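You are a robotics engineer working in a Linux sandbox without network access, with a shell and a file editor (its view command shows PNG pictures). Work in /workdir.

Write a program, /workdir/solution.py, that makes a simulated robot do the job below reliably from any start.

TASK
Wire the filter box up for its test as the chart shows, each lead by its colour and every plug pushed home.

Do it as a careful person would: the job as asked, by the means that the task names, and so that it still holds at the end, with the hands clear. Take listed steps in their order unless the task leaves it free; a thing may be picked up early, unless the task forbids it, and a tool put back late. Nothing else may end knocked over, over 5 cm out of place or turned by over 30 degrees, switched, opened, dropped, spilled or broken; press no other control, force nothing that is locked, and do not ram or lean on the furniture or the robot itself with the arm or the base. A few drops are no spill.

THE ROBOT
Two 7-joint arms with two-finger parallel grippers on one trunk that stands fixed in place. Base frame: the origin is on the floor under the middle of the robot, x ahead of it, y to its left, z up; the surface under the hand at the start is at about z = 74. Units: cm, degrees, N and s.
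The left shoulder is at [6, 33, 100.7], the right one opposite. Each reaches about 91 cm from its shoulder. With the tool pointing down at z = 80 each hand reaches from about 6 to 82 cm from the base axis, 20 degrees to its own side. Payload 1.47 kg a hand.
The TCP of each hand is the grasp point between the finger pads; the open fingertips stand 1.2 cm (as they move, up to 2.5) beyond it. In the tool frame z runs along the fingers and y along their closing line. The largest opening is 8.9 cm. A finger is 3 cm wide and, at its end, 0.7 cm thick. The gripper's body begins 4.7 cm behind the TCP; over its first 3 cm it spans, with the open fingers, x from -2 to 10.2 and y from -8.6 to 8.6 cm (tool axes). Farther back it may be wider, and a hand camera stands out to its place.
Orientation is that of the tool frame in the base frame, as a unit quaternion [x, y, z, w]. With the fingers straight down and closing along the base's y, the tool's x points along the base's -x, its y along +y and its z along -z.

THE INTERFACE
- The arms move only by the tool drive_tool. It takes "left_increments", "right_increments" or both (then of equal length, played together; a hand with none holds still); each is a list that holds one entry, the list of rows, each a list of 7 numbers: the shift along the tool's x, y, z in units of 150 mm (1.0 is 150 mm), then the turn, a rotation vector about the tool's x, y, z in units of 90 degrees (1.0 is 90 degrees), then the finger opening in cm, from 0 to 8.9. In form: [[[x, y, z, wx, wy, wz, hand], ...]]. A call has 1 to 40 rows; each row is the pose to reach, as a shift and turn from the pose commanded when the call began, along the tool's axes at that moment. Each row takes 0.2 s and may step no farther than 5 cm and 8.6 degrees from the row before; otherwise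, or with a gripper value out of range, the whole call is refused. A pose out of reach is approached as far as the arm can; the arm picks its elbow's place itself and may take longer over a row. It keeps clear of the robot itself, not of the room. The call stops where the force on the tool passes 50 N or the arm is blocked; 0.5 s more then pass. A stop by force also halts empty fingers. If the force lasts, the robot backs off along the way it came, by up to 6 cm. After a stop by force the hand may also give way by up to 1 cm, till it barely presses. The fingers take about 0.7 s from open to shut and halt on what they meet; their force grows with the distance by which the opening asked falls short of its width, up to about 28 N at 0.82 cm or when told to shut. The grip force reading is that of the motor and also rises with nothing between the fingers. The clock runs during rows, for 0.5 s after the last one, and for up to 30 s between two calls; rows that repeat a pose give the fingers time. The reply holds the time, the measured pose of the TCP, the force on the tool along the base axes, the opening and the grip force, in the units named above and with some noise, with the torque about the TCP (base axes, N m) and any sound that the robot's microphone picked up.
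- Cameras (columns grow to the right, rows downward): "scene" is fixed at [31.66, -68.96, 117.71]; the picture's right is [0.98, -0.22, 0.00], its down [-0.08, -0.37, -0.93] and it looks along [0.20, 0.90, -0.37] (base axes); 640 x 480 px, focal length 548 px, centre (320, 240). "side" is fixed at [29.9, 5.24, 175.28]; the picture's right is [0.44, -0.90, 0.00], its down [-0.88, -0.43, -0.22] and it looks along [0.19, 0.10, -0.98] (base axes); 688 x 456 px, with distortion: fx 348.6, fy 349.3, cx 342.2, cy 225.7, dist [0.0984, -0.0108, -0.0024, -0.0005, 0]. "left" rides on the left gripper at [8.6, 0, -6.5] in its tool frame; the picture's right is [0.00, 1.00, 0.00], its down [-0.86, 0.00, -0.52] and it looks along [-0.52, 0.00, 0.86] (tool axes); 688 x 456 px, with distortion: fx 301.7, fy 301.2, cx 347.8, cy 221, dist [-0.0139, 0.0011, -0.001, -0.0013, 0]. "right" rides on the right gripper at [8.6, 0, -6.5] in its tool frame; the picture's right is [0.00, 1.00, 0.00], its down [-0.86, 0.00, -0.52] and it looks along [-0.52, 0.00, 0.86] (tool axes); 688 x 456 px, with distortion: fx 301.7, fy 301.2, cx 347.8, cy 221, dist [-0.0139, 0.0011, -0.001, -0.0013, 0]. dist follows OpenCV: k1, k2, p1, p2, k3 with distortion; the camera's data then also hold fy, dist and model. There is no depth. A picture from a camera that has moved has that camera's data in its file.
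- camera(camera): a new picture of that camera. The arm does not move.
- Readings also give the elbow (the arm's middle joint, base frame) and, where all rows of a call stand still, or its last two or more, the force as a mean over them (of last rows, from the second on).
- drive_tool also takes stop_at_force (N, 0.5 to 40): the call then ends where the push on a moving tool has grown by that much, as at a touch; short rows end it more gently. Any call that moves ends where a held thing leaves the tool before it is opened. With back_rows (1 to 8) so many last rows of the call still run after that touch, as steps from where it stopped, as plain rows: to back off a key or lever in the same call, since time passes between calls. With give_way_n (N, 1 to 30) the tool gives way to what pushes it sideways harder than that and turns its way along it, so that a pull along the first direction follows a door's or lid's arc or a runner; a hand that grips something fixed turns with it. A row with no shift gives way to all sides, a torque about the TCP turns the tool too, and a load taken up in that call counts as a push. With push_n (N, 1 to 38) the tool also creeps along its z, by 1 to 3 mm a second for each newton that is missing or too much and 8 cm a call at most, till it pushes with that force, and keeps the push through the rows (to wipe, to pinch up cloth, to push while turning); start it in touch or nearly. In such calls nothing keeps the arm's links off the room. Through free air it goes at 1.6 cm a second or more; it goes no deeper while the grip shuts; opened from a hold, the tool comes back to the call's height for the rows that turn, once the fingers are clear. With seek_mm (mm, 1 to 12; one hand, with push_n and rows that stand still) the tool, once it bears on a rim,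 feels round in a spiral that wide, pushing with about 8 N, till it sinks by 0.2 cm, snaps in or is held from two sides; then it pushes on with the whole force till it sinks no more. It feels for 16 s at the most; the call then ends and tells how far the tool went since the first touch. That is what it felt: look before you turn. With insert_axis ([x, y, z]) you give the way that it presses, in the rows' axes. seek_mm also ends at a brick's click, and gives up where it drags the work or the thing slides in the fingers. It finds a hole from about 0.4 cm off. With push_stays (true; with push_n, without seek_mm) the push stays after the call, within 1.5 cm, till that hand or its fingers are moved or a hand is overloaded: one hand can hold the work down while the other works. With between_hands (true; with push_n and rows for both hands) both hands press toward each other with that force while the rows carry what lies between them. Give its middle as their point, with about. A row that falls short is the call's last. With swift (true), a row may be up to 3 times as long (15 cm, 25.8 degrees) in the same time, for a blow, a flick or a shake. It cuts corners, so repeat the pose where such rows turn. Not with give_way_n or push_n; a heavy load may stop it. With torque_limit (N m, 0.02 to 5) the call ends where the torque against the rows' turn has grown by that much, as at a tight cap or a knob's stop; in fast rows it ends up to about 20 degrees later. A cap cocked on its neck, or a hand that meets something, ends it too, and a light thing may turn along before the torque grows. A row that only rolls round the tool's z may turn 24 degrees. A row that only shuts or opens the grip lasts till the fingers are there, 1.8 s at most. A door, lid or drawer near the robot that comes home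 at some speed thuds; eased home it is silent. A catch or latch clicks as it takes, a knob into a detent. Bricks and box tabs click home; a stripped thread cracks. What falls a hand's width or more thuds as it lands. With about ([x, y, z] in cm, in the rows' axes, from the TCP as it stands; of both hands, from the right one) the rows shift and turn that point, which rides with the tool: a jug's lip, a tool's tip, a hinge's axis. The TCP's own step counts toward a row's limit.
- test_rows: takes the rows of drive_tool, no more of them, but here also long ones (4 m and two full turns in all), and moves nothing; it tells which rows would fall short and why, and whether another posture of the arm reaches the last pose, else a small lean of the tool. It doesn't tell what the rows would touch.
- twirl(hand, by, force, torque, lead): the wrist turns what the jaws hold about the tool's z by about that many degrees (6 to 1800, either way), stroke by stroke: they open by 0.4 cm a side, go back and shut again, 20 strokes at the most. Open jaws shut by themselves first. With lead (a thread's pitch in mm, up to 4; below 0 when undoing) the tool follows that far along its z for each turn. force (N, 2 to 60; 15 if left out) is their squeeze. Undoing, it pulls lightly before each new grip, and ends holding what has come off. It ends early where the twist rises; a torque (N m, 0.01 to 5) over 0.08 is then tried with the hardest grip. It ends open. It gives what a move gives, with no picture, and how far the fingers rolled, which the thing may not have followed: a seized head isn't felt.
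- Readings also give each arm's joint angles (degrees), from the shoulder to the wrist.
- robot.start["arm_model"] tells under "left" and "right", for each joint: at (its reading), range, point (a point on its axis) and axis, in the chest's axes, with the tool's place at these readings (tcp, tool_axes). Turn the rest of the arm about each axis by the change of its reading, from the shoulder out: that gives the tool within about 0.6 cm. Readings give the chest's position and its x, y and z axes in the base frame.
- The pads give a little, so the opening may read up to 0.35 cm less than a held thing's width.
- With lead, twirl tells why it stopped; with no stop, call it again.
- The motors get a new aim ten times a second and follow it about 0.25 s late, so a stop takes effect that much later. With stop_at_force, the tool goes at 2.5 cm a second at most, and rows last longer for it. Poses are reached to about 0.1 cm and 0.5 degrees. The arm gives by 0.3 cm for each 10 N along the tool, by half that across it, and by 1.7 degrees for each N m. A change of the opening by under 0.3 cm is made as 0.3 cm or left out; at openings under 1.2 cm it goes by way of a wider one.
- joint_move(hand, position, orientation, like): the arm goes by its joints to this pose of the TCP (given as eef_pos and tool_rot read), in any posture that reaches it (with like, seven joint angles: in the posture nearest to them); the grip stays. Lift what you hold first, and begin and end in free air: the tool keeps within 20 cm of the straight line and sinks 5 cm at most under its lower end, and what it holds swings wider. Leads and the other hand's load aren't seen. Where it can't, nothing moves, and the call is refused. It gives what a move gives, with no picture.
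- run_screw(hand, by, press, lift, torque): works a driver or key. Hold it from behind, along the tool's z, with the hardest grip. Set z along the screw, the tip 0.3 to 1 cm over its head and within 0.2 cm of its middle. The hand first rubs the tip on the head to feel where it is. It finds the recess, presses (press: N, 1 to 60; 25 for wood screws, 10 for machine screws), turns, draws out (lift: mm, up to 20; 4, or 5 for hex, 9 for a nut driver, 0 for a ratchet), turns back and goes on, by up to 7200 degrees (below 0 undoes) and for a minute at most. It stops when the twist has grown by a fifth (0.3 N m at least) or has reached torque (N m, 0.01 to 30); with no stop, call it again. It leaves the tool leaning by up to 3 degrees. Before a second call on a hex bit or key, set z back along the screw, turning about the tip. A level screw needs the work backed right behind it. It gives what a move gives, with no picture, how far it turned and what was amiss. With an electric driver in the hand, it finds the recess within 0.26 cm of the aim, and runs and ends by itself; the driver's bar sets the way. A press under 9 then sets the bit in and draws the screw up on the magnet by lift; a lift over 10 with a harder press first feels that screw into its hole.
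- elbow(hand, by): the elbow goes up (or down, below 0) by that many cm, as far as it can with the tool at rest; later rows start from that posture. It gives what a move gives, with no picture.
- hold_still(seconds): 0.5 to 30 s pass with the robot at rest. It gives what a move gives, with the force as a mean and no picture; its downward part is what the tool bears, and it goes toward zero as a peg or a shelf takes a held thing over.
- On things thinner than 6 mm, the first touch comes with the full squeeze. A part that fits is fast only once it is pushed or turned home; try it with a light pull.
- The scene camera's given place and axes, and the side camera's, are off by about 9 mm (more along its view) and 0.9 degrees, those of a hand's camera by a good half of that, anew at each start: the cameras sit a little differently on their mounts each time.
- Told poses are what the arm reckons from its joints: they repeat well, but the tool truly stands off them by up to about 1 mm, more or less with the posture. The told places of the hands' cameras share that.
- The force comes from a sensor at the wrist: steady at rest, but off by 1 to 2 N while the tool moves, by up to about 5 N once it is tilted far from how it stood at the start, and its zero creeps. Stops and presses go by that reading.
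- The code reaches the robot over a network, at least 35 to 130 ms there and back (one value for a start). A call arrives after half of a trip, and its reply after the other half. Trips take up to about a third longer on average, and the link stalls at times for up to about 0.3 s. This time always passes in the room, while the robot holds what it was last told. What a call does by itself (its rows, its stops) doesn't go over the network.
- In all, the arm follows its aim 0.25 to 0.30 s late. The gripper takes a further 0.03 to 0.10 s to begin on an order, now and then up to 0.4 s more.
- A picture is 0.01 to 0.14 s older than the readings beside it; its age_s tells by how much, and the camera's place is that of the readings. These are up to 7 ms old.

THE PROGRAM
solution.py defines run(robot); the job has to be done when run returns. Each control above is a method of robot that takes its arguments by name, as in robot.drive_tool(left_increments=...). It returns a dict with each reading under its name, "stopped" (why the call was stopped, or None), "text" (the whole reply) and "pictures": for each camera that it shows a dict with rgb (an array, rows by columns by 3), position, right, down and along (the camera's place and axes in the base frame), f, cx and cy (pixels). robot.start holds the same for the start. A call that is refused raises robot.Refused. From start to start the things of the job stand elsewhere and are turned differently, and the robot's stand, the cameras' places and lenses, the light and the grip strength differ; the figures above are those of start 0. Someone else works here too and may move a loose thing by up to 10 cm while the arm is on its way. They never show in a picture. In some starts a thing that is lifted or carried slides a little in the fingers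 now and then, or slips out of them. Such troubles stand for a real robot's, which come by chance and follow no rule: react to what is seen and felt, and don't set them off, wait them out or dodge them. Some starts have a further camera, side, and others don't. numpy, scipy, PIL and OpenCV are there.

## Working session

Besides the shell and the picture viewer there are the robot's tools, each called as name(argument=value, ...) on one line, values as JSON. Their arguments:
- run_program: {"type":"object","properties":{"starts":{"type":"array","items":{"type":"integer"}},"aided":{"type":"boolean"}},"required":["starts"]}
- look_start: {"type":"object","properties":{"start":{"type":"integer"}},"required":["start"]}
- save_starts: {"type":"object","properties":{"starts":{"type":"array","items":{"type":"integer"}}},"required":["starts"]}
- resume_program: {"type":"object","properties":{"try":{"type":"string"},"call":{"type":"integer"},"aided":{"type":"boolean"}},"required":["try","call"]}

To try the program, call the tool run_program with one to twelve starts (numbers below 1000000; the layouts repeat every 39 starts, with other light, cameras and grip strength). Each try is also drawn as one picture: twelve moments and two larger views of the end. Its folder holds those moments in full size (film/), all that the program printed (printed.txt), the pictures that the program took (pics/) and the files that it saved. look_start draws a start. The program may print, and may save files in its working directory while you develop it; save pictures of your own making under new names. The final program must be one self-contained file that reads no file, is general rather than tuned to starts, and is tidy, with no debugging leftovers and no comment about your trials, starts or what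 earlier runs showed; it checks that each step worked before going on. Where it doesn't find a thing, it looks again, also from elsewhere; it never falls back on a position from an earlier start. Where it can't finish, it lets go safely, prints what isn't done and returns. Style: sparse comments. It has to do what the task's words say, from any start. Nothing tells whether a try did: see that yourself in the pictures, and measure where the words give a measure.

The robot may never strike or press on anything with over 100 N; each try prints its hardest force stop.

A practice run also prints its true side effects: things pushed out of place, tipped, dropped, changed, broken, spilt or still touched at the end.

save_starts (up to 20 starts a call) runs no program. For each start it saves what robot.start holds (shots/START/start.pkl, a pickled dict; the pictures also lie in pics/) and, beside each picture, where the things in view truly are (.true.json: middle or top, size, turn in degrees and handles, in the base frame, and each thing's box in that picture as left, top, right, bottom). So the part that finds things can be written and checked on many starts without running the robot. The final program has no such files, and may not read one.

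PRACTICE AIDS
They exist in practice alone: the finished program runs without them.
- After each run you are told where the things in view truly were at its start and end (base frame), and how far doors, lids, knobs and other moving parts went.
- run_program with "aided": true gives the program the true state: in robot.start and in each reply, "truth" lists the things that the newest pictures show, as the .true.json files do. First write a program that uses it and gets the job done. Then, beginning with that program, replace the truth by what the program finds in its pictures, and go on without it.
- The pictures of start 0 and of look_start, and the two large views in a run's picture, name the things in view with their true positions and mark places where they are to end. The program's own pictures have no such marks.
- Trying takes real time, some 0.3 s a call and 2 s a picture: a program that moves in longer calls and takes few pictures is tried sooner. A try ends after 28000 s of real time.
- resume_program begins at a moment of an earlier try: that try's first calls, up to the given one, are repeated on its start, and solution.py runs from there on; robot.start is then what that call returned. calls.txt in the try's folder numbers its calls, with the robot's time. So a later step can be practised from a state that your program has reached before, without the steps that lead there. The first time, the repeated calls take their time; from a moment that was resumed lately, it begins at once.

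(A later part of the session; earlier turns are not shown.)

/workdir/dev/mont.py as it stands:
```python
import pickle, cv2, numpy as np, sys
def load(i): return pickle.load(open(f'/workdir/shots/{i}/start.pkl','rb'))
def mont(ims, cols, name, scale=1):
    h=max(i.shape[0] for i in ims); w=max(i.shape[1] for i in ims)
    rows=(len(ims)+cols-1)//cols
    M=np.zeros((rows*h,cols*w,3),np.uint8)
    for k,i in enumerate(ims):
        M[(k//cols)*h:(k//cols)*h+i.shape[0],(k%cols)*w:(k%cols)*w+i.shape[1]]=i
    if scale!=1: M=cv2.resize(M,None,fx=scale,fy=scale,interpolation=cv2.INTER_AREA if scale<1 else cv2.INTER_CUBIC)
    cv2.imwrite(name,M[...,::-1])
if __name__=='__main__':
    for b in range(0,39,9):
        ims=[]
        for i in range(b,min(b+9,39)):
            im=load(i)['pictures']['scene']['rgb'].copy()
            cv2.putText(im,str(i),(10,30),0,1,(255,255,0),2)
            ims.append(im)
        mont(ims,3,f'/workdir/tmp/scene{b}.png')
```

View /workdir/tmp/v.png

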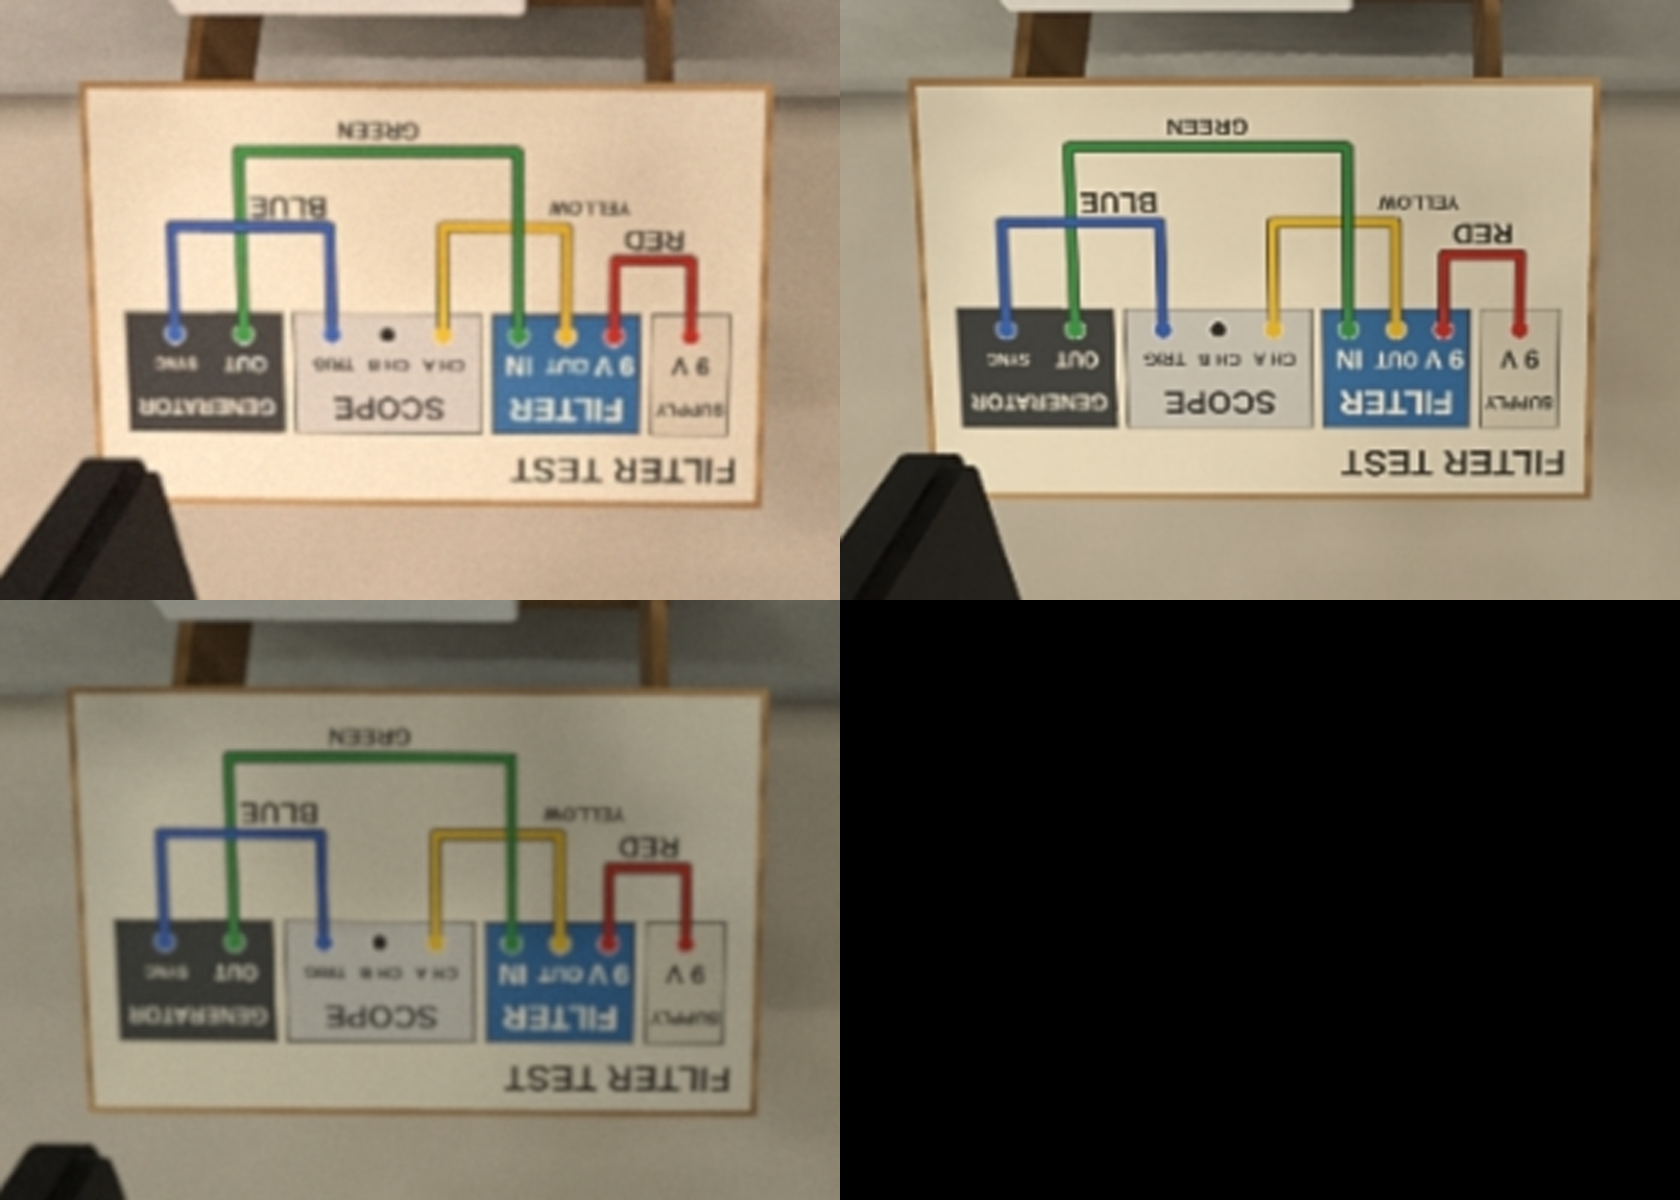

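```bash
cd /workdir; cat > src/a_head.py <<'E'
"""Wire the filter box for its test, as the chart on the bench shows. Units: cm, degrees, N."""
import itertools
from collections import Counter, namedtuple

import cv2
import numpy as np
from scipy.optimize import least_squares
from scipy.spatial.transform import Rotation

# Sockets are given by their offset to the left of the panel's middle; shades are of panel, ring and hole.
Kind = namedtuple('Kind', 'width height sockets shades')
KINDS = {
    'supply': Kind(8, 8.5, {'9V': 0.0}, (0.55, 0.38, 0.12)),
    'filter': Kind(15, 7.5, {'9V': 4.8, 'OUT': 0.0, 'IN': -4.8}, (0.08, 0.42, 0.12)),
    'scope': Kind(19, 13.5, {'CH A': 5.6, 'CH B': 0.0, 'TRIG': -5.6}, (0.45, 0.38, 0.10)),
    'generator': Kind(16, 9.5, {'OUT': 4.0, 'SYNC': -3.0}, (0.18, 0.42, 0.10)),
}
HUES = {'red': 3, 'yellow': 48, 'green': 133, 'blue': 222}
BENCH_GUESS = 74.0
BOX_DEPTH = 12.0
SOCKET_HEIGHT = 4.2
RING_RADIUS = 0.85
PLUG_HALF = 0.7
UP = np.array([0.0, 0.0, 1.0])


def heading(yaw):
    return np.array([np.cos(np.radians(yaw)), np.sin(np.radians(yaw)), 0.0])


def frame(yaw, pitch=0.0, roll=0.0):
    """Axes with x along the heading, raised by pitch."""
    return Rotation.from_euler('ZYX', [yaw, -pitch, roll], degrees=True).as_matrix()


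def wrap(angle):
    return (angle + 180.0) % 360.0 - 180.0


def pin_length(colour):
    return 1.0 if colour == 'red' else 1.4


E
cat > src/b_view.py <<'E'
# ---------------------------------------------------------------- pictures

class View:
    """A hand camera's picture; mount corrects its told place (shift and turn in the camera's axes)."""

    def __init__(self, picture, mount, white=None):
        self.rgb = np.asarray(picture['rgb'], np.float32)
        u, _, v = np.linalg.svd(np.array([picture[k] for k in ('right', 'down', 'along')], float).T)
        self.told = u @ v, np.array(picture['position'], float)
        self.focal = np.array([picture['f'], picture.get('fy', picture['f'])], float)
        self.centre = np.array([picture['cx'], picture['cy']], float)
        self.dist = np.array(picture.get('dist', np.zeros(5)), float)
        self.white = white
        self.masks = {}
        self.remount(mount)

    def remount(self, mount):
        axes, place = self.told
        self.axes = axes @ Rotation.from_rotvec(mount[3:], degrees=True).as_matrix()
        self.place = place + axes @ mount[:3]

    def distort(self, x, y):
        k1, k2, p1, p2, k3 = self.dist
        r2 = np.minimum(x * x + y * y, 4.0)
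        s = 1 + r2 * (k1 + r2 * (k2 + r2 * k3))
        return np.stack([x * s + 2 * p1 * x * y + p2 * (r2 + 2 * x * x),
                         y * s + 2 * p2 * x * y + p1 * (r2 + 2 * y * y)], -1)

    def project(self, points):
        local = (np.asarray(points, float) - self.place) @ self.axes
        depth = np.maximum(local[..., 2], 0.5)
        x, y = np.clip(local[..., 0] / depth, -9, 9), np.clip(local[..., 1] / depth, -9, 9)
        return self.distort(x, y) * self.focal + self.centre

    def ray(self, pixel):
        seen = (np.asarray(pixel, float) - self.centre) / self.focal
        ideal = seen - (self.distort(seen[..., 0], seen[..., 1]) - seen)
        return np.concatenate([ideal, np.ones_like(ideal[..., :1])], -1) @ self.axes.T

    def hit(self, pixel, z):
        ray = self.ray(pixel)
        return self.place + ray * (z - self.place[2]) / np.minimum(ray[..., 2:], -1e-3)

    def shows(self, points, margin=6):
        pixel = self.project(points)
        return np.all((pixel > margin) & (pixel < np.array(self.rgb.shape[1::-1]) - margin), -1)

    def sample(self, image, points):
        pixel = self.project(points).astype(np.float32)
        return cv2.remap(image, pixel[..., 0], pixel[..., 1], cv2.INTER_LINEAR)

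    def outline(self, points):
        return cv2.convexHull(self.project(points).astype(np.float32))[:, 0]

    def covered(self, solids):
        mask = np.zeros(self.rgb.shape[:2], np.uint8)
        for points in solids:
            cv2.fillConvexPoly(mask, np.round(self.outline(points)).astype(np.int32), 1)
        return mask > 0

    def mask(self, colour):
        """How far each pixel has that colour, 0 to 1, passing one half at the true edge."""
        if not self.masks:
            image = cv2.GaussianBlur(self.rgb / self.white.astype(np.float32), (0, 0), 0.6)
            hue, saturation, value = cv2.split(cv2.cvtColor(image, cv2.COLOR_RGB2HSV))
            for name, own in HUES.items():
                chroma = saturation * value * (np.abs(wrap(hue - own)) < 20)
                strong = chroma * (saturation > 0.33) * (np.abs(wrap(hue - own)) < 12) * (chroma > 0.07)
                peak = cv2.dilate(strong.astype(np.float32), np.ones((5, 5), np.uint8))
                share = np.where(peak > 0, chroma / np.maximum(peak, 1e-3), 0)
                self.masks[name] = np.clip(2 * share - 0.5, 0, 1).astype(np.float32)
            self.shade = value
        return self.masks[colour]


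def grid(centre, across, down, width, height, step):
    """Points on a rectangle in space, as rows by columns by 3."""
    columns, rows = (np.arange(-round(n / 2 / step), round(n / 2 / step) + 1) * step for n in (width, height))
    return centre + columns[None, :, None] * across + rows[:, None, None] * down


def block(centre, axes, xs, ys, zs):
    return centre + np.array(list(itertools.product(xs, ys, zs))) @ axes.T


def peak_offset(before, at, after):
    return 0.5 * (before - after) / min(before - 2 * at + after, -1e-9)


E
cat > src/c_box.py <<'E'
# ---------------------------------------------------------------- boxes and chart

class Box:
    """An instrument; front is the middle of its panel at socket height, yaw the way a plug goes in."""

    def __init__(self, name, front, yaw):
        self.name, self.kind, self.front, self.yaw = name, KINDS[name], np.array(front, float), yaw

    def socket(self, label):
        return self.front + self.kind.sockets[label] * heading(self.yaw + 90)

    def corners(self, margin=0.0):
        half = self.kind.width / 2 + margin
        return block(self.front, frame(self.yaw), (-margin, BOX_DEPTH + margin), (-half, half),
                     (-SOCKET_HEIGHT, self.kind.height - SOCKET_HEIGHT + margin))

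    def distance(self, points):
        half = np.array([BOX_DEPTH, self.kind.width, self.kind.height]) / 2
        local = (points - self.front) @ frame(self.yaw) - [half[0], 0, half[2] - SOCKET_HEIGHT]
        return np.linalg.norm(np.maximum(np.abs(local) - half, 0), axis=-1)


def find_rings(view, kind, centre, yaw, width, height, step=0.05, radius=1.05, least=0.6):
    """Socket rings in a window of a panel's plane, as (score, pixel), best first."""
    r = np.linalg.norm(grid(np.zeros(3), heading(0), UP, 2 * radius, 2 * radius, step), axis=-1)
    blur = max(0.06, 1.2 * np.linalg.norm(centre - view.place) / view.focal[0])
    panel, ring, hole = kind.shades
    template = (hole + (ring - hole) * np.clip((r - 0.25) / blur / 2 + 0.5, 0, 1)
                + (panel - ring) * np.clip((r - RING_RADIUS) / blur / 2 + 0.5, 0, 1))
    points = grid(centre, heading(yaw + 90), UP, width + 2 * radius, height + 2 * radius, step)
    image = view.sample(view.rgb[..., 0].copy(), points)
    score = cv2.matchTemplate(image, template.astype(np.float32), cv2.TM_CCOEFF_NORMED)
    peaks = (score == cv2.dilate(score, np.ones((9, 9), np.uint8))) & (score > least)
    found, half = [], len(template) // 2
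    for j, i in np.argwhere(peaks[1:-1, 1:-1]) + 1:
        point = points[j + half, i + half] + step * (peak_offset(*score[j, i - 1:i + 2]) * heading(yaw + 90)
                                                     + peak_offset(*score[j - 1:j + 2, i]) * UP)
        if view.shows(point, 12) and image[j:j + 2 * half, i:i + 2 * half].std() > 2:
            found.append((float(score[j, i]), view.project(point)))
    return sorted(found, key=lambda ring: -ring[0])


def rings_in_area(view, kind, centre, depth, width):
    """Rings anywhere in a patch of the level of the sockets, as (score, point), best first."""
    found = []
    for ahead in np.arange(-depth / 2, depth / 2 + 1, 3.0):
        middle = centre + ahead * heading(0)
        for score, pixel in find_rings(view, kind, middle, 0, width, 5.0, step=0.1):
            point = view.hit(pixel, centre[2])
            if abs(point[0] - middle[0]) < 2.2:
                found.append((score, point))
    kept = []
    for score, point in sorted(found, key=lambda ring: -ring[0]):
        if all(np.linalg.norm(point - other) > 1.0 for _, other in kept):
            kept.append((score, point))
    return kept[:30]


def find_box(view, name, centre, depth, width, others=()):
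    """The box whose full row of free sockets shows best in the area, or None."""
    kind = KINDS[name]
    rings = [(score, point) for score, point in rings_in_area(view, kind, centre, depth, width)
             if all(box.distance(point + 2 * heading(0)) > 1.5 for box in others)]
    offsets = list(kind.sockets.values())
    if len(offsets) == 1:
        return next((Box(name, point, 0.0) for score, point in rings if score > 0.75), None)
    best, best_score = None, 0.72
    span = offsets[0] - offsets[-1]
    for (_, left), (_, right) in itertools.permutations(rings, 2):
        yaw = np.degrees(np.arctan2(right[0] - left[0], left[1] - right[1]))
        if abs(np.linalg.norm(left - right) / span - 1) > 0.1 or abs(yaw) > 30:
            continue
        places = [right + (left - right) * (offset - offsets[-1]) / span for offset in offsets]
        score = np.mean([max((s for s, p in rings if np.linalg.norm(p - place) < 0.6), default=0)
                         for place in places])
        if score > best_score:
            best, best_score = Box(name, right - (left - right) * offsets[-1] / span, yaw), score
    return best


def ring_pixels(view, box, labels, window):
    pixels = {}
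    for label in labels:
        found = find_rings(view, box.kind, box.socket(label), box.yaw, window, window, least=0.75)
        if found:
            pixels[label] = found[0][1]
    return pixels


def edge_strength(view, box, front, yaw, reach=0.3):
    """Sharpness of the panel's lower and upper edge, summed, for each height off their expected place."""
    strengths = []
    for height in (-SOCKET_HEIGHT, box.kind.height - SOCKET_HEIGHT):
        points = grid(front + height * UP, 4 * heading(yaw + 90), UP, (box.kind.width - 1) / 4, 2 * reach, 0.04)
        image = view.sample(view.rgb, points)
        slope = (image[2:] - image[:-2]) * view.shows(points).all(0)[None, :, None]
        strengths.append(np.abs(slope.mean(1)).sum(-1))
    return strengths


def panel_yaw(view, box, point, offset, span):
    """Yaw of the panel through a socket at that offset, from its lower and upper edge."""
    yaws = box.yaw + np.arange(-span, span + 0.1, 0.75)
    scores = np.array([sum(s.max() for s in edge_strength(view, box, point - offset * heading(yaw + 90), yaw))
                       for yaw in yaws])
    weights = np.maximum(scores - 0.85 * scores.max(), 0) * (np.abs(yaws - yaws[scores.argmax()]) < 4)
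    return float(yaws @ weights / weights.sum()) if weights.any() else box.yaw


def measure_box(view, box, labels, window=3.0):
    """Update a box from those of its free sockets that show near their last place; returns their labels."""
    points = {label: view.hit(pixel, box.front[2]) for label, pixel in ring_pixels(view, box, labels, window).items()}
    if not points:
        return []
    offsets = np.array([box.kind.sockets[label] for label in points])
    seen = np.array(list(points.values()))
    if len(seen) > 1:
        side = (offsets - offsets.mean()) @ seen / np.sum((offsets - offsets.mean()) ** 2)
        if abs(np.linalg.norm(side) - 1) > 0.05:
            return []
        box.yaw = np.degrees(np.arctan2(-side[0], side[1]))
    else:
        box.yaw = panel_yaw(view, box, seen[0], offsets[0], 21)
    box.front = seen.mean(0) - offsets.mean() * heading(box.yaw + 90)
    return list(points)


def calibrate(sightings, boxes, mounts):
    """Fit camera mounts, box poses and the height of the sockets to (hand, view, box, label, pixel) sightings."""
    hands, names = list(mounts), list(boxes)
    start = np.r_[np.ravel([mounts[hand] for hand in hands]),
                  np.ravel([[*boxes[name].front[:2], boxes[name].yaw] for name in names]), boxes[names[0]].front[2]]

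    def errors(x):
        for k, hand in enumerate(hands):
            mounts[hand] = x[6 * k:6 * k + 6].copy()
        for k, name in enumerate(names):
            pose = x[6 * len(hands) + 3 * k:][:3]
            boxes[name].front, boxes[name].yaw = np.array([pose[0], pose[1], x[-1]]), pose[2]
        for hand, view in {(s[0], s[1]) for s in sightings}:
            view.remount(mounts[hand])
        misses = [view.project(boxes[name].socket(label)) - pixel for _, view, name, label, pixel in sightings]
        return np.r_[np.ravel(misses), 0.4 * x[:6 * len(hands)], 0.01 * (x - start)]

    best = least_squares(errors, start, loss='soft_l1', f_scale=0.4, max_nfev=40).x
    return np.linalg.norm(errors(best)[:2 * len(sightings)].reshape(-1, 2), axis=1)


def read_chart(view, boxes):
    """Which two sockets each colour joins. The chart draws the sockets in a row, spaced as they stand."""
    sockets = sorted((box.socket(label)[1], (name, label)) for name, box in boxes.items() for label in box.kind.sockets)
    masks = {colour: np.pad(view.mask(colour) > 0.5, ((0, 0), (1, 1))).astype(int) for colour in HUES}
    count, votes = 2 * len(HUES), Counter()
    for row in range(len(view.rgb)):
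        lines = sorted(((a + b - 1) / 2, colour) for colour, mask in masks.items()
                       for a, b in np.flatnonzero(np.diff(mask[row])).reshape(-1, 2) if 1 < b - a < 12)
        for first in range(len(lines) - count + 1):
            columns, colours = zip(*lines[first:first + count])
            if set(Counter(colours).values()) != {2}:
                continue
            rays = view.ray([(column, row) for column in columns])
            drawn = rays[:, 1] / rays[:, 0]
            order = np.argsort(drawn)
            fits = []
            for used in itertools.combinations(sockets, count):
                stand = [y for y, _ in used]
                miss = np.polyval(np.polyfit(drawn[order], stand, 1), drawn[order]) - stand
                fits.append((np.sqrt(np.mean(miss ** 2)), [name for _, name in used]))
            fits.sort()
            if fits[0][0] < min(1.3, 0.8 * fits[1][0]) and np.all(rays[:, 2] / rays[:, 0] > -0.8):
                votes[tuple(zip(fits[0][1], np.array(colours)[order].tolist()))] += 1
    ranked = votes.most_common(2) + [(None, 0)] * 2
    return dict(ranked[0][0]) if ranked[0][1] >= max(4, 3 * ranked[1][1]) else None


E
cat > dev/lib.py <<'E'
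import glob,pickle,sys,time,json
sys.path.insert(0,'/workdir/dev')
exec(compile(''.join(open(f).read() for f in sorted(glob.glob('/workdir/src/*.py'))),'sol','exec'))
from mont import mont,load
TN={'supply':'power unit','filter':'filter box','scope':'oscilloscope','generator':'signal generator'}
def true_box(T,name):
    for t in T:
        if t['name']==TN[name]:
            yaw=t['yaw']+90; d=6.0 if t['size'][1]<12.5 else 5.55
            return Box(name,np.r_[(np.array(t['centre'])-d*heading(yaw))[:2],78.2],yaw)
E
cat > dev/p1.py <<'E'
from lib import *
for r in ('009_start4','009_start27','009_start13','007_start0'):
    L=pickle.load(open(f'/workdir/runs/{r}/log.pkl','rb')); print(r,len(L))
    if len(L)<60: continue
    T=sum([p['truth'] for p in L[:13]],[])
    t0=time.time(); v=View(L[1],np.zeros(6)); boxes={}
    for n in ('scope','filter','generator','supply'):
        c=np.array([60,v.place[1],78.2]) if n!='supply' else boxes['filter'].front+[0,16,0]
        b=find_box(v,n,c,36 if n!='supply' else 18,120 if n!='supply' else 20,boxes.values()); tb=true_box(T,n)
        if b is None: print(n,None); b=find_box(View(L[0],np.zeros(6)),n,c,18,20,boxes.values())
        boxes[n]=b; print(n,(b.front-tb.front).round(2),round(b.yaw-tb.yaw,1))
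    print('t',time.time()-t0)
    mounts={'left':np.zeros(6),'right':np.zeros(6)}
    V=[(p['cam'],View(p,np.zeros(6))) for p in L[:2]+L[3:13]]
    for window in (6,2.5):
        S=[(h,v,n,l,px) for h,v in V for n,b in boxes.items() for l,px in ring_pixels(v,b,b.kind.sockets,window).items()]
        e=calibrate(S,boxes,mounts); print(len(S),np.percentile(e,[50,80,95,100]).round(2),time.time()-t0)
    print({k:m.round(2) for k,m in mounts.items()})
    for n,b in boxes.items():
        tb=true_box(T,n); print(n,(b.front-tb.front).round(2),round(b.yaw-tb.yaw,1),'edge',[round(panel_yaw(v,Box(n,b.front,0),b.front,0,21)-tb.yaw,1) for h,v in V if v.shows(b.front,40)])
    white={h:np.median(V[i][1].rgb[:120].reshape(-1,3),axis=0) for i,h in enumerate(('left','right'))}
    t0=time.time(); print(read_chart(View(L[2],mounts['left'],white['left']),boxes),time.time()-t0)
    pickle.dump((mounts,white,{n:(b.front,b.yaw) for n,b in boxes.items()}),open(f'/workdir/tmp/cal_{r}.pkl','wb'))
E
cd dev; python p1.py
```

```text
009_start4 71
scope [-0.02  0.51  0.  ] -0.5
filter [0.13 0.45 0.  ] -0.1
generator [-0.12  0.87  0.  ] -0.6
supply None
supply [-0.63  0.33  0.  ] 0.0
t 0.5668165683746338
69 [0.43 0.7  1.03 1.5 ] 1.7752020359039307
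69 [0.44 0.68 1.04 1.49] 2.214329242706299
{'left': array([ 0.06,  0.49,  0.53,  0.11, -0.45, -0.51]), 'right': array([-0.21, -0.06, -0.69, -0.28, -0.53, -0.36])}
scope [0.   0.08 0.02] 0.1 edge [0.3, 0.1, -0.1, -0.2, 0.3, -0.1, -0.7, -0.4, 0.1, -0.1, -0.0, -0.2]
filter [-0.04  0.09  0.02] -0.0 edge [0.2, -0.1, -0.2, 0.2, -0.2, -0.2, 0.2, -0.1]
generator [0.02 0.05 0.02] -0.0 edge [0.0, -1.5, 0.0, -5.6, 0.0, -0.1, 0.1]
supply [-0.06  0.1   0.02] 0.0 edge [0.8, 0.6, 0.1, -0.5, 0.9, 0.2, -0.1]
{('generator', 'SYNC'): 'blue', ('generator', 'OUT'): 'green', ('scope', 'TRIG'): 'blue', ('scope', 'CH A'): 'yellow', ('filter', 'IN'): 'green', ('filter', 'OUT'): 'yellow', ('filter', '9V'): 'red', ('supply', '9V'): 'red'} 0.08670663833618164
009_start27 71
scope [-0.45  0.39  0.  ] -0.2
filter [-0.4   0.14  0.  ] -0.2
generator [-0.48  0.78  0.  ] -0.1
supply None
supply [-0.89 -0.48  0.  ] -8.0
t 0.4083669185638428
67 [0.23 0.34 0.53 0.67] 1.2841401100158691
67 [0.21 0.31 0.53 0.66] 1.571526050567627
{'left': array([0.21, 0.65, 0.31, 0.15, 0.27, 0.4 ]), 'right': array([-0.6 ,  0.34, -0.36, -0.29, -0.09, -0.3 ])}
scope [0.09 0.01 0.04] 0.1 edge [0.4, 0.1, -0.3, 0.1, 0.3, -0.2, 0.1, 0.2, 0.4, -0.1, 0.2, 0.3]
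filter [-0.    0.02  0.04] 0.2 edge [-0.0, 0.3, 0.2, 0.2, 0.2, -0.3, 0.1, 0.0]
generator [0.19 0.02 0.04] 0.3 edge [0.4, -1.2, 0.1, 0.0, 0.3, 0.5, -0.3]
supply [-0.03 -0.    0.04] -8.0 edge [0.1, -0.1, 0.6, 0.3, -0.2, 0.2, 0.5]
{('generator', 'SYNC'): 'blue', ('generator', 'OUT'): 'green', ('scope', 'TRIG'): 'blue', ('scope', 'CH A'): 'yellow', ('filter', 'IN'): 'green', ('filter', 'OUT'): 'yellow', ('filter', '9V'): 'red', ('supply', '9V'): 'red'} 0.061780691146850586
009_start13 71
scope [-0.39 -0.77  0.  ] 0.4
filter [-0.49 -0.84  0.  ] 0.3
generator [-0.27 -0.75  0.  ] 0.3
supply None
supply [0.17 0.13 0.  ] -3.0
t 0.28329038619995117
72 [0.54 0.95 1.6  1.94] 1.1204543113708496
72 [0.53 0.95 1.58 1.92] 1.374267339706421
{'left': array([ 0.14, -0.57,  0.98, -0.92,  0.1 , -0.42]), 'right': array([0.59, 0.4 , 0.42, 0.12, 0.13, 0.21])}
scope [ 0.06 -0.05  0.07] -0.2 edge [-0.3, 0.0, -1.4, -0.4, -0.3, -1.5, -0.1, -0.4, -0.1, -0.3, -0.6, -0.3]
filter [ 0.07 -0.06  0.07] -0.0 edge [0.3, 0.1, 1.3, 0.4, 0.2, 7.7, -0.4, -0.6]
generator [ 0.1  -0.03  0.07] 0.3 edge [0.0, -2.3, -1.1, -8.3, 0.1, 0.4, -0.5]
supply [ 0.02 -0.02  0.07] -3.0 edge [0.5, 0.3, 0.6, 0.3, 0.4, 0.6, -1.6]
{('generator', 'SYNC'): 'blue', ('generator', 'OUT'): 'green', ('scope', 'TRIG'): 'blue', ('scope', 'CH A'): 'yellow', ('filter', 'IN'): 'green', ('filter', 'OUT'): 'yellow', ('filter', '9V'): 'red', ('supply', '9V'): 'red'} 0.05522489547729492
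007_start0 17
```

```bash
cd /workdir; cat > dev/p2.py <<'E'
from lib import *
for r in ('009_start4','009_start27','009_start13'):
    L=pickle.load(open(f'/workdir/runs/{r}/log.pkl','rb'))
    mounts,white,B=pickle.load(open(f'/workdir/tmp/cal_{r}.pkl','rb')); boxes={n:Box(n,*b) for n,b in B.items()}
    V=[(p['cam'],View(p,mounts[p['cam']])) for p in L[:2]+L[3:13]]
    S=[(h,v,n,l,px) for h,v in V for n,b in boxes.items() for l,px in ring_pixels(v,b,b.kind.sockets,2.5).items()]
    for k,(h,v) in enumerate(V):
        E=np.array([v.project(boxes[n].socket(l))-px for hh,vv,n,l,px in S if vv is v]); print(k,h,len(E),E.mean(0).round(2),E.std(0).round(2),(L[:2]+L[3:13])[k]['age_s'])
    for f in (.99,.995,1,1.005,1.01):
        for h,v in V: v.focal=np.array([301.7,301.2])*f
        e=calibrate(S,boxes,dict(mounts)); print(r,f,[np.sqrt(np.mean(e[[s[0]==h for s in S]]**2)).round(2) for h in mounts])
E
cd dev; python p2.py
```

```text
0 left 7 [ 0.15 -0.45] [0.07 0.25] 0.116
1 right 8 [-0.34 -0.16] [0.12 0.12] 0.11
2 left 5 [-0.8   0.79] [0.32 0.09] 0.101
3 right 5 [-0.28 -0.29] [0.18 0.06] 0.096
4 left 5 [0.04 0.14] [0.2  0.15] 0.112
5 right 5 [-0.01  0.13] [0.18 0.08] 0.106
6 left 6 [0.25 0.38] [0.26 0.11] 0.113
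7 right 7 [0.39 0.14] [0.22 0.12] 0.084
8 left 7 [-0.05 -0.09] [0.13 0.33] 0.1
9 right 5 [ 0.42 -0.03] [0.16 0.11] 0.095
10 left 5 [ 0.03 -1.04] [0.13 0.14] 0.111
11 right 4 [-0.08  0.23] [0.21 0.24] 0.105
009_start4 0.99 [np.float64(0.7), np.float64(0.48)]
009_start4 0.995 [np.float64(0.7), np.float64(0.44)]
009_start4 1 [np.float64(0.71), np.float64(0.42)]
009_start4 1.005 [np.float64(0.73), np.float64(0.44)]
009_start4 1.01 [np.float64(0.77), np.float64(0.48)]
0 left 8 [-0.04 -0.05] [0.1  0.07] 0.104
1 right 8 [ 0.06 -0.2 ] [0.11 0.05] 0.098
2 left 6 [ 0.15 -0.1 ] [0.13 0.11] 0.083
3 right 5 [-0.08  0.12] [0.06 0.07] 0.111
4 left 4 [0.17 0.1 ] [0.03 0.1 ] 0.086
5 right 5 [-0.03 -0.01] [0.23 0.28] 0.114
6 left 6 [ 0.   -0.11] [0.16 0.12] 0.112
7 right 6 [-0.14  0.1 ] [0.27 0.07] 0.106
8 left 7 [-0.08  0.01] [0.22 0.11] 0.109
9 right 5 [0.25 0.11] [0.19 0.17] 0.113
10 left 4 [-0.25  0.24] [0.18 0.09] 0.092
11 right 3 [-0.12 -0.02] [0.14 0.05] 0.096
009_start27 0.99 [np.float64(0.34), np.float64(0.33)]
009_start27 0.995 [np.float64(0.27), np.float64(0.29)]
009_start27 1 [np.float64(0.25), np.float64(0.29)]
009_start27 1.005 [np.float64(0.27), np.float64(0.34)]
009_start27 1.01 [np.float64(0.32), np.float64(0.42)]
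0 left 8 [0.25 0.17] [0.11 0.14] 0.103
1 right 8 [ 0.44 -0.23] [0.2  0.11] 0.103
2 left 7 [-0.53 -0.26] [0.32 0.1 ] 0.108
3 right 5 [ 0.  -0.3] [0.2  0.14] 0.098
4 left 5 [-0.18  0.25] [0.13 0.2 ] 0.131
5 right 4 [-0.09  0.45] [0.29 0.55] 0.099
6 left 7 [-0.42 -0.55] [0.3  0.33] 0.116
7 right 7 [-0.59  0.32] [0.44 0.13] 0.117
8 left 7 [ 1.49 -0.06] [0.3  0.14] 0.116
9 right 5 [-0.29  0.34] [0.13 0.32] 0.127
10 left 5 [0.05 0.75] [0.23 0.5 ] 0.103
11 right 4 [ 0.42 -0.13] [0.13 0.18] 0.127
009_start13 0.99 [np.float64(0.96), np.float64(0.63)]
009_start13 0.995 [np.float64(0.91), np.float64(0.61)]
009_start13 1 [np.float64(0.88), np.float64(0.62)]
009_start13 1.005 [np.float64(0.87), np.float64(0.66)]
009_start13 1.01 [np.float64(0.86), np.float64(0.72)]
```

```bash
cd /workdir; cat > src/d_plug.py <<'E'
# ---------------------------------------------------------------- plugs

def rod(*sections):
    """Points of a round part along a plug's axis, from (distance ahead of the body's front, radius) pairs."""
    turn = np.radians(np.arange(0, 360, 30))
    return np.array([[x, r * np.cos(a), r * np.sin(a)] for x, r in sections for a in turn])


BODY = np.array([[x, y * r, z * r] for x, r in ((0, PLUG_HALF), (-2.6, PLUG_HALF), (-3.0, 0.5))
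                 for y in (-1, 1) for z in (-1, 1)])
BOOT = rod((-3.0, 0.42), (-3.8, 0.28))
STUB = rod((-3.8, 0.2), (-4.8, 0.2))
CORD = rod((-4.4, 0.3), (-7.0, 0.9))


class Plug:
    """A plug; face is the middle of its body's front, and the pin points along the first of its axes."""

    def __init__(self, colour, face, axes, match=0.0):
        self.colour, self.face, self.axes, self.match = colour, np.array(face, float), axes, match
        self.yaw = np.degrees(np.arctan2(axes[1, 0], axes[0, 0]))
        self.pitch = np.degrees(np.arcsin(axes[2, 0]))
        self.middle = self.at(-1.5)

    def at(self, ahead):
        return self.face + ahead * self.axes[:, 0]

    def part(self, points):
        return self.face + points @ self.axes.T

    def moved(self, change):
        """Shifted along its own axes, then turned about its middle by yaw and pitch."""
        axes = self.axes @ frame(change[3], change[4])
        return Plug(self.colour, self.middle + self.axes @ change[:3] + 1.5 * axes[:, 0], axes)


def inside(outline, pixels):
    edges = np.roll(outline, -1, 0) - outline
    normals = edges[:, ::-1] * [1, -1] / np.maximum(np.linalg.norm(edges, axis=1, keepdims=True), 1e-6)
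    return np.clip(0.5 - (pixels @ normals.T - np.sum(normals * outline, 1)).max(1) / 2.0, 0, 1)


def silhouette(view, plug, pixels):
    body, boot, stub = (inside(view.outline(plug.part(part)), pixels) for part in (BODY, BOOT, STUB))
    if (view.place - plug.at(-3.0)) @ plug.axes[:, 0] < 0:
        return np.maximum(np.minimum(body, 1 - boot), stub)
    return np.maximum(body, np.minimum(stub, 1 - boot))


def evidence(view, plug, margin):
    """Pixels round a plug, how far they have its colour, and their weight: none where another lead may hide it."""
    outline = view.outline(plug.part(np.r_[BODY, BOOT]))
    scale = view.focal[0] / np.linalg.norm(plug.middle - view.place)
    low = np.maximum(outline.min(0) - margin * scale, 0).astype(int)
    high = np.minimum(outline.max(0) + margin * scale, view.rgb.shape[1::-1]).astype(int)
    stride = 1 if scale < 28 else 2
    rows, columns = (a.ravel() for a in np.mgrid[low[1]:high[1]:stride, low[0]:high[0]:stride])
    other = sum(view.mask(colour)[rows, columns] for colour in HUES if colour != plug.colour)
    return np.c_[columns, rows].astype(float), view.mask(plug.colour)[rows, columns], np.clip(1 - 2 * other, 0, 1)


def fit_plug(view, plug, spread):
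    """Fit a plug's outline to its colour. spread: how far it may be off along x, y, z, in yaw and in pitch."""
    spread = np.array(spread, float)
    free = np.flatnonzero(spread)
    unit = np.array([1, 1, 1, 30, 30.0])
    x = np.zeros(5)
    for _ in range(2):
        near = plug.moved(x * unit)
        pixels, seen, weight = evidence(view, near, 0.5)
        if seen.sum() < 20:
            return Plug(plug.colour, plug.face, plug.axes)
        weight = weight * (inside(view.outline(near.part(CORD)), pixels) < 0.5)
        noise = 0.25 * np.sqrt(np.sqrt(seen.sum()))

        def errors(values):
            x[free] = values
            misses = weight * (silhouette(view, plug.moved(x * unit), pixels) - seen)
            return np.r_[misses / noise, (x * unit)[free] / spread[free]]

        def slopes(values):
            base = errors(values)
            return np.array([(errors(values + 0.02 * step) - base) / 0.02 for step in np.eye(len(free))]).T

        x[free] = least_squares(errors, x[free].copy(), slopes, max_nfev=14, xtol=1e-3, ftol=1e-3).x
    plug = plug.moved(x * unit)
    model = silhouette(view, plug, pixels)
    near = inside(view.outline(plug.part((BODY + [1.5, 0, 0]) * [1.25, 1.5, 1.5] - [1.5, 0, 0])), pixels)
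    plug.match = float(weight @ np.minimum(model, seen) / max(weight @ np.maximum(model, seen * near), 0.6 * model.sum(), 1))
    return plug


def boot_darkness(view, plug):
    line = plug.at(-3.2)[None, None] + np.array([0, -0.15, -0.3])[None, :, None] * plug.axes[:, 0] + 0.1 * UP
    ahead = plug.at(0.4) + np.array([-0.5, 0.5])[None, :, None] * plug.axes[:, 1] + 0.3 * UP
    return 1 - float(np.median(view.sample(view.shade, line)) / max(view.sample(view.shade, ahead).max(), 1e-3))


def find_plugs(view, colour, centre, depth, width, hidden):
    """Plugs of a colour that lie on the bench in an area; hidden marks pixels to leave out."""
    points = grid(centre, heading(90), heading(0), width, depth, 0.1)
    top = view.sample(view.mask(colour) * ~hidden, points)
    top = np.maximum(top, cv2.morphologyEx(top, cv2.MORPH_CLOSE, np.ones((7, 7), np.uint8))
                     * (view.sample(sum(view.mask(c) for c in HUES if c != colour), points) > 0.1))
    cores = cv2.distanceTransform((top > 0.5).astype(np.uint8), cv2.DIST_L2, 5) > 5.0
    count, _, stats, middles = cv2.connectedComponentsWithStats(cores.astype(np.uint8))
    plugs = []
    for k in sorted(range(1, count), key=lambda k: -stats[k, 4])[:6]:
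        middle = points[round(middles[k, 1]), round(middles[k, 0])]
        if not 12 < stats[k, 4] < 1500 or not view.shows(middle, 14):
            continue
        guesses = [Plug(colour, middle + 1.45 * heading(yaw), frame(yaw)) for yaw in range(0, 360, 15)]
        pixels, seen, weight = evidence(view, guesses[0].moved([1, 0, 0, 0, 0]), 2.5)
        pixels, seen, weight = pixels[::3], seen[::3], weight[::3]
        first = min(guesses, key=lambda plug: weight @ (silhouette(view, plug, pixels) - seen) ** 2)
        fits = [fit_plug(view, first.moved([0, 0, 0, turn, 0]), (2, 2, 0, 60, 0)) for turn in (0, 180)]
        best = max(fits, key=lambda plug: plug.match + 0.3 * boot_darkness(view, plug))
        if best.match > 0.7 and all(np.linalg.norm(best.middle - other.middle) > 1.2 for other in plugs):
            plugs.append(best)
    return plugs


E
cat > dev/p3.py <<'E'
from lib import *
def tplugs(T,col):
    out=[]
    for t in T:
        if t['name']==col+' plug':
            yaw=t['yaw']+90; ax=frame(yaw,90-t['tilt']); out.append(Plug(col,np.array(t['centre'])+(1.4 if col=='red' else 1.2)*ax[:,0],ax))
    return out
if __name__=='__main__':
  for r in ('009_start4','009_start27','009_start13'):
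    L=pickle.load(open(f'/workdir/runs/{r}/log.pkl','rb'))
    mounts,white,B=pickle.load(open(f'/workdir/tmp/cal_{r}.pkl','rb')); boxes={n:Box(n,*b) for n,b in B.items()}
    px=boxes['scope'].front[0]
    for i,p in enumerate(L):
        if not p['tag'].startswith(('find','above','over')): continue
        v=View(p,mounts[p['cam']],white[p['cam']]); t0=time.time(); o=[]
        sol=[b.corners(0.3) for b in boxes.values()]+[q.part(BODY*1.3) for c in HUES for q in tplugs(p['truth'],c) if q.face[2]>77]
        hid=v.covered(sol)
        for col in HUES:
            F=find_plugs(v,col,np.array([px-15,v.place[1],74.7]),30,60,hid); T=[q for q in tplugs(p['truth'],col) if q.face[2]<77]
            for f in F:
                t=min(T,key=lambda t:np.linalg.norm(t.face-f.face),default=None)
                if t is None or np.linalg.norm(t.face-f.face)>5: o.append(f'{col[0]}:FALSE{f.face.round()}{f.match:.2f}'); continue
                T.remove(t); d=(f.face-t.face)@t.axes
                o.append(f'{col[0]}:{d[0]:.2f},{d[1]:.2f},{wrap(f.yaw-t.yaw):.0f},m{f.match:.2f}'+(f',p{t.pitch:.0f}' if abs(t.pitch)>1 else ''))
            o+=[f'{col[0]}:MISS{v.project(t.middle).round()}' for t in T if v.shows(t.middle,25) and abs(t.middle[1]-v.place[1])<28]
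        print(i,p['tag'][:7],'%.1fs'%(time.time()-t0),' '.join(o))
E
cd dev; python p3.py
```

```text
0 over 1.3s r:-0.01,0.03,-1,m0.97 r:0.04,0.07,0,m0.92 y:0.03,0.04,-1,m0.90 y:0.03,-0.00,-1,m0.88 g:0.09,-0.05,1,m0.91 g:0.14,-0.08,2,m0.90
1 over 1.5s r:0.00,0.16,-0,m0.93 r:-0.04,0.19,-1,m0.95 y:0.00,0.20,1,m0.90 y:-0.03,0.21,1,m0.91 g:0.05,0.19,2,m0.88 g:0.08,0.10,1,m0.91 b:0.04,0.09,-0,m0.89 b:-0.03,0.08,0,m0.92
13 find ye 1.3s r:0.01,0.21,1,m0.91 r:0.04,0.10,-0,m0.92 y:-0.04,0.10,-1,m0.88 y:-0.00,0.14,0,m0.91 g:0.12,0.05,1,m0.89 g:0.09,0.08,1,m0.89 b:-0.20,-0.16,-26,m0.70
14 above y 2.5s r:0.02,0.35,11,m0.82 y:-0.18,0.25,-1,m0.89 y:-0.18,0.17,0,m0.92 g:0.01,0.37,4,m0.94
20 find ye 1.3s r:0.05,0.10,-0,m0.93 r:0.04,0.12,0,m0.91 y:0.07,0.13,1,m0.88 g:0.07,-0.03,-0,m0.87 g:0.04,-0.02,-1,m0.86 b:0.05,-0.00,-0,m0.90 b:-0.01,-0.02,-0,m0.90
21 above y 3.7s r:-0.26,0.00,-1,m0.93 r:-0.21,-0.01,0,m0.97 y:-0.17,0.12,0,m0.92 g:-0.02,0.15,1,m0.90 g:-0.07,0.18,1,m0.91
27 find bl 1.4s r:0.07,0.08,-1,m0.93,p1 r:0.10,0.05,-1,m0.88 g:0.04,0.10,2,m0.87 g:0.05,-0.05,-0,m0.89 b:0.01,-0.06,-0,m0.90 b:-0.03,-0.08,-0,m0.89
28 above b 1.3s g:0.10,0.11,2,m0.89 b:0.08,0.02,-0,m0.90 b:-0.01,0.07,1,m0.93
34 find bl 0.7s g:-0.00,0.12,2,m0.89 g:MISS[533. 182.] b:-0.05,-0.01,0,m0.90
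35 above b 0.5s b:0.07,0.09,0,m0.93
41 find gr 0.9s r:0.05,0.18,1,m0.92 r:0.07,0.16,1,m0.92,p1 g:0.15,-0.03,0,m0.89 g:0.10,0.03,1,m0.89
42 above g 2.5s r:0.02,0.17,-1,m0.92,p1 r:MISS[614. 223.] g:0.11,0.03,0,m0.90 g:0.05,0.09,1,m0.93
48 find gr 0.5s r:-0.09,0.23,-3,m0.96,p1 g:-0.09,0.12,0,m0.90
49 above g 0.4s g:0.05,0.09,0,m0.92
55 find re 0.6s r:0.07,0.11,0,m0.91,p1 r:0.03,0.12,-0,m0.89
56 above r 1.0s r:0.09,0.08,0,m0.90,p1 r:0.03,0.14,0,m0.94
62 find re 0.4s r:0.07,0.07,0,m0.92,p1
63 above r 0.7s r:0.17,0.05,0,m0.92,p1
0 over 1.1s r:-0.04,0.05,1,m0.91 r:0.02,0.08,2,m0.88 y:0.10,0.01,-0,m0.88 y:0.05,-0.04,0,m0.87 g:0.19,0.00,-0,m0.88 g:0.22,0.03,-0,m0.86
1 over 1.0s y:0.10,0.08,2,m0.90 y:0.13,0.12,1,m0.90 g:0.21,0.16,-0,m0.89 g:0.18,0.12,1,m0.87 b:0.25,-0.06,-1,m0.86 b:0.19,0.04,0,m0.91
13 find ye 1.3s r:-0.11,0.01,1,m0.90 r:-0.07,0.02,1,m0.89 y:-0.07,0.02,-1,m0.88 y:-0.09,-0.04,0,m0.85 g:0.02,-0.07,-0,m0.88 g:0.06,-0.03,-0,m0.84
14 above y 1.8s r:-0.06,0.09,1,m0.91 y:-0.02,0.11,-1,m0.89 y:-0.07,0.06,1,m0.92 g:0.07,0.09,0,m0.89
20 find ye 1.2s r:-0.14,0.05,1,m0.91 r:-0.08,0.06,1,m0.91 y:-0.03,-0.04,-1,m0.85 g:0.04,0.02,-0,m0.84 g:0.08,0.04,1,m0.86 b:0.08,0.11,0,m0.89 b:0.02,0.08,-0,m0.88
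21 above y 2.5s y:0.06,0.02,1,m0.93 g:0.07,-0.01,0,m0.98 g:0.18,0.04,0,m0.92 b:-2.07,0.50,155,m0.75
27 find bl 0.7s g:0.13,0.16,-0,m0.87,p2 g:0.15,0.25,2,m0.85 b:0.25,0.07,-0,m0.86 b:0.16,0.01,-1,m0.85
28 above b 2.0s g:0.14,0.10,-3,m0.93,p2 g:0.20,0.14,1,m0.93 b:0.26,-0.01,-0,m0.89 b:0.19,0.03,0,m0.93
34 find bl 0.6s g:-0.01,0.09,-2,m0.89,p2 g:0.07,0.11,0,m0.91 b:0.12,0.09,1,m0.86
35 above b 1.5s g:0.05,0.05,1,m0.97 b:0.16,-0.03,0,m0.93
41 find gr 0.7s r:-0.04,0.13,1,m0.91 r:0.01,0.11,1,m0.90 g:0.09,0.18,1,m0.86,p2 g:0.12,0.12,0,m0.75
42 above g 0.9s g:0.14,-0.04,-0,m0.85 g:0.14,0.03,0,m0.91,p2
48 find gr 0.4s g:0.08,0.10,0,m0.84
49 above g 0.2s g:MISS[358. 183.]
55 find re 0.5s r:0.03,0.10,1,m0.89 r:0.06,-0.02,-1,m0.89
56 above r 1.0s r:-0.05,-0.01,-0,m0.89 r:-0.11,-0.00,0,m0.93
62 find re 0.3s r:0.02,0.13,1,m0.92
63 above r 0.6s r:0.09,0.07,1,m0.94
0 over 1.6s r:0.18,0.03,1,m0.92 r:0.17,0.01,0,m0.93 y:0.06,-0.09,-0,m0.89 y:0.08,-0.12,-1,m0.87 g:0.10,-0.13,-1,m0.90 g:0.09,-0.13,-0,m0.89 b:0.10,-0.13,0,m0.91 b:-2.19,-0.93,-128,m0.72
1 over 1.0s y:0.19,0.04,1,m0.91 y:0.16,0.02,1,m0.90 g:0.21,-0.04,1,m0.88 g:0.21,0.01,2,m0.86 b:0.20,-0.06,1,m0.87 b:0.19,-0.06,1,m0.93
13 find ye 1.3s r:0.29,-0.02,1,m0.92 r:0.29,-0.07,0,m0.93 y:0.14,-0.25,-1,m0.88 y:0.18,-0.25,-0,m0.90 g:0.20,-0.35,-1,m0.90 g:0.19,-0.31,-0,m0.90 b:0.16,-0.32,0,m0.92 b:0.16,-0.35,0,m0.92
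14 above y 2.5s r:0.26,-0.05,0,m0.94 y:0.09,-0.07,-0,m0.90 y:0.13,-0.05,1,m0.93 g:0.14,-0.12,-1,m0.91 b:0.12,-0.18,-3,m0.94
20 find ye 0.8s r:0.28,0.06,0,m0.93 r:0.28,-0.01,0,m0.93 y:0.24,-0.12,1,m0.88 g:0.25,-0.29,-0,m0.88 g:0.24,-0.29,-1,m0.91 b:0.23,-0.29,0,m0.91 b:0.22,-0.31,0,m0.88
21 above y 1.4s y:-0.02,-0.06,0,m0.93 g:0.06,-0.09,-1,m0.90 g:0.03,-0.08,-0,m0.90 b:0.08,-0.09,-1,m0.90 b:0.06,-0.10,-1,m0.91
27 find bl 0.6s r:0.13,0.09,1,m0.94 g:0.12,0.01,2,m0.86 g:0.11,-0.08,0,m0.91 b:0.11,-0.12,-0,m0.85 b:0.11,-0.10,1,m0.92
28 above b 1.4s g:0.24,-0.03,1,m0.90 g:0.25,-0.13,-0,m0.89 b:0.24,-0.10,0,m0.91 b:0.23,-0.12,0,m0.94
34 find bl 0.5s g:0.08,-0.10,1,m0.90 g:0.09,-0.10,1,m0.89 b:0.05,-0.04,1,m0.88
35 above b 1.2s g:0.17,0.09,1,m0.92 g:0.15,0.01,1,m0.91 b:0.14,-0.05,0,m0.94
41 find gr 0.8s r:0.18,0.08,0,m0.92 r:0.17,0.02,1,m0.92 g:0.07,-0.09,-1,m0.89 g:0.12,-0.03,-0,m0.88
42 above g 1.2s g:-0.00,-0.08,-1,m0.91 g:0.01,-0.00,0,m0.93
48 find gr 0.3s g:0.28,0.06,0,m0.83,p5
49 above g 0.6s g:0.43,-0.03,0,m0.89,p5
55 find re 0.5s r:0.19,0.06,1,m0.91 r:0.17,-0.02,-1,m0.90
56 above r 1.0s r:0.08,-0.08,-1,m0.90 r:0.08,-0.06,0,m0.93
62 find re 0.4s r:0.10,0.00,1,m0.92
63 above r 0.9s r:0.06,-0.01,1,m0.93
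```

```bash
cd /workdir; python - <<'E'
import sys; sys.path.insert(0,'dev')
from mont import *
ims=[]
for r,i in (('009_start4',34),('009_start4',42),('009_start27',49),('009_start27',50),('009_start27',21),('009_start13',49)):
    L=pickle.load(open(f'runs/{r}/log.pkl','rb')); ims.append(L[i]['rgb'][:330])
mont(ims,2,'tmp/v.png',1.1)
E
```

```text
(no output)
```

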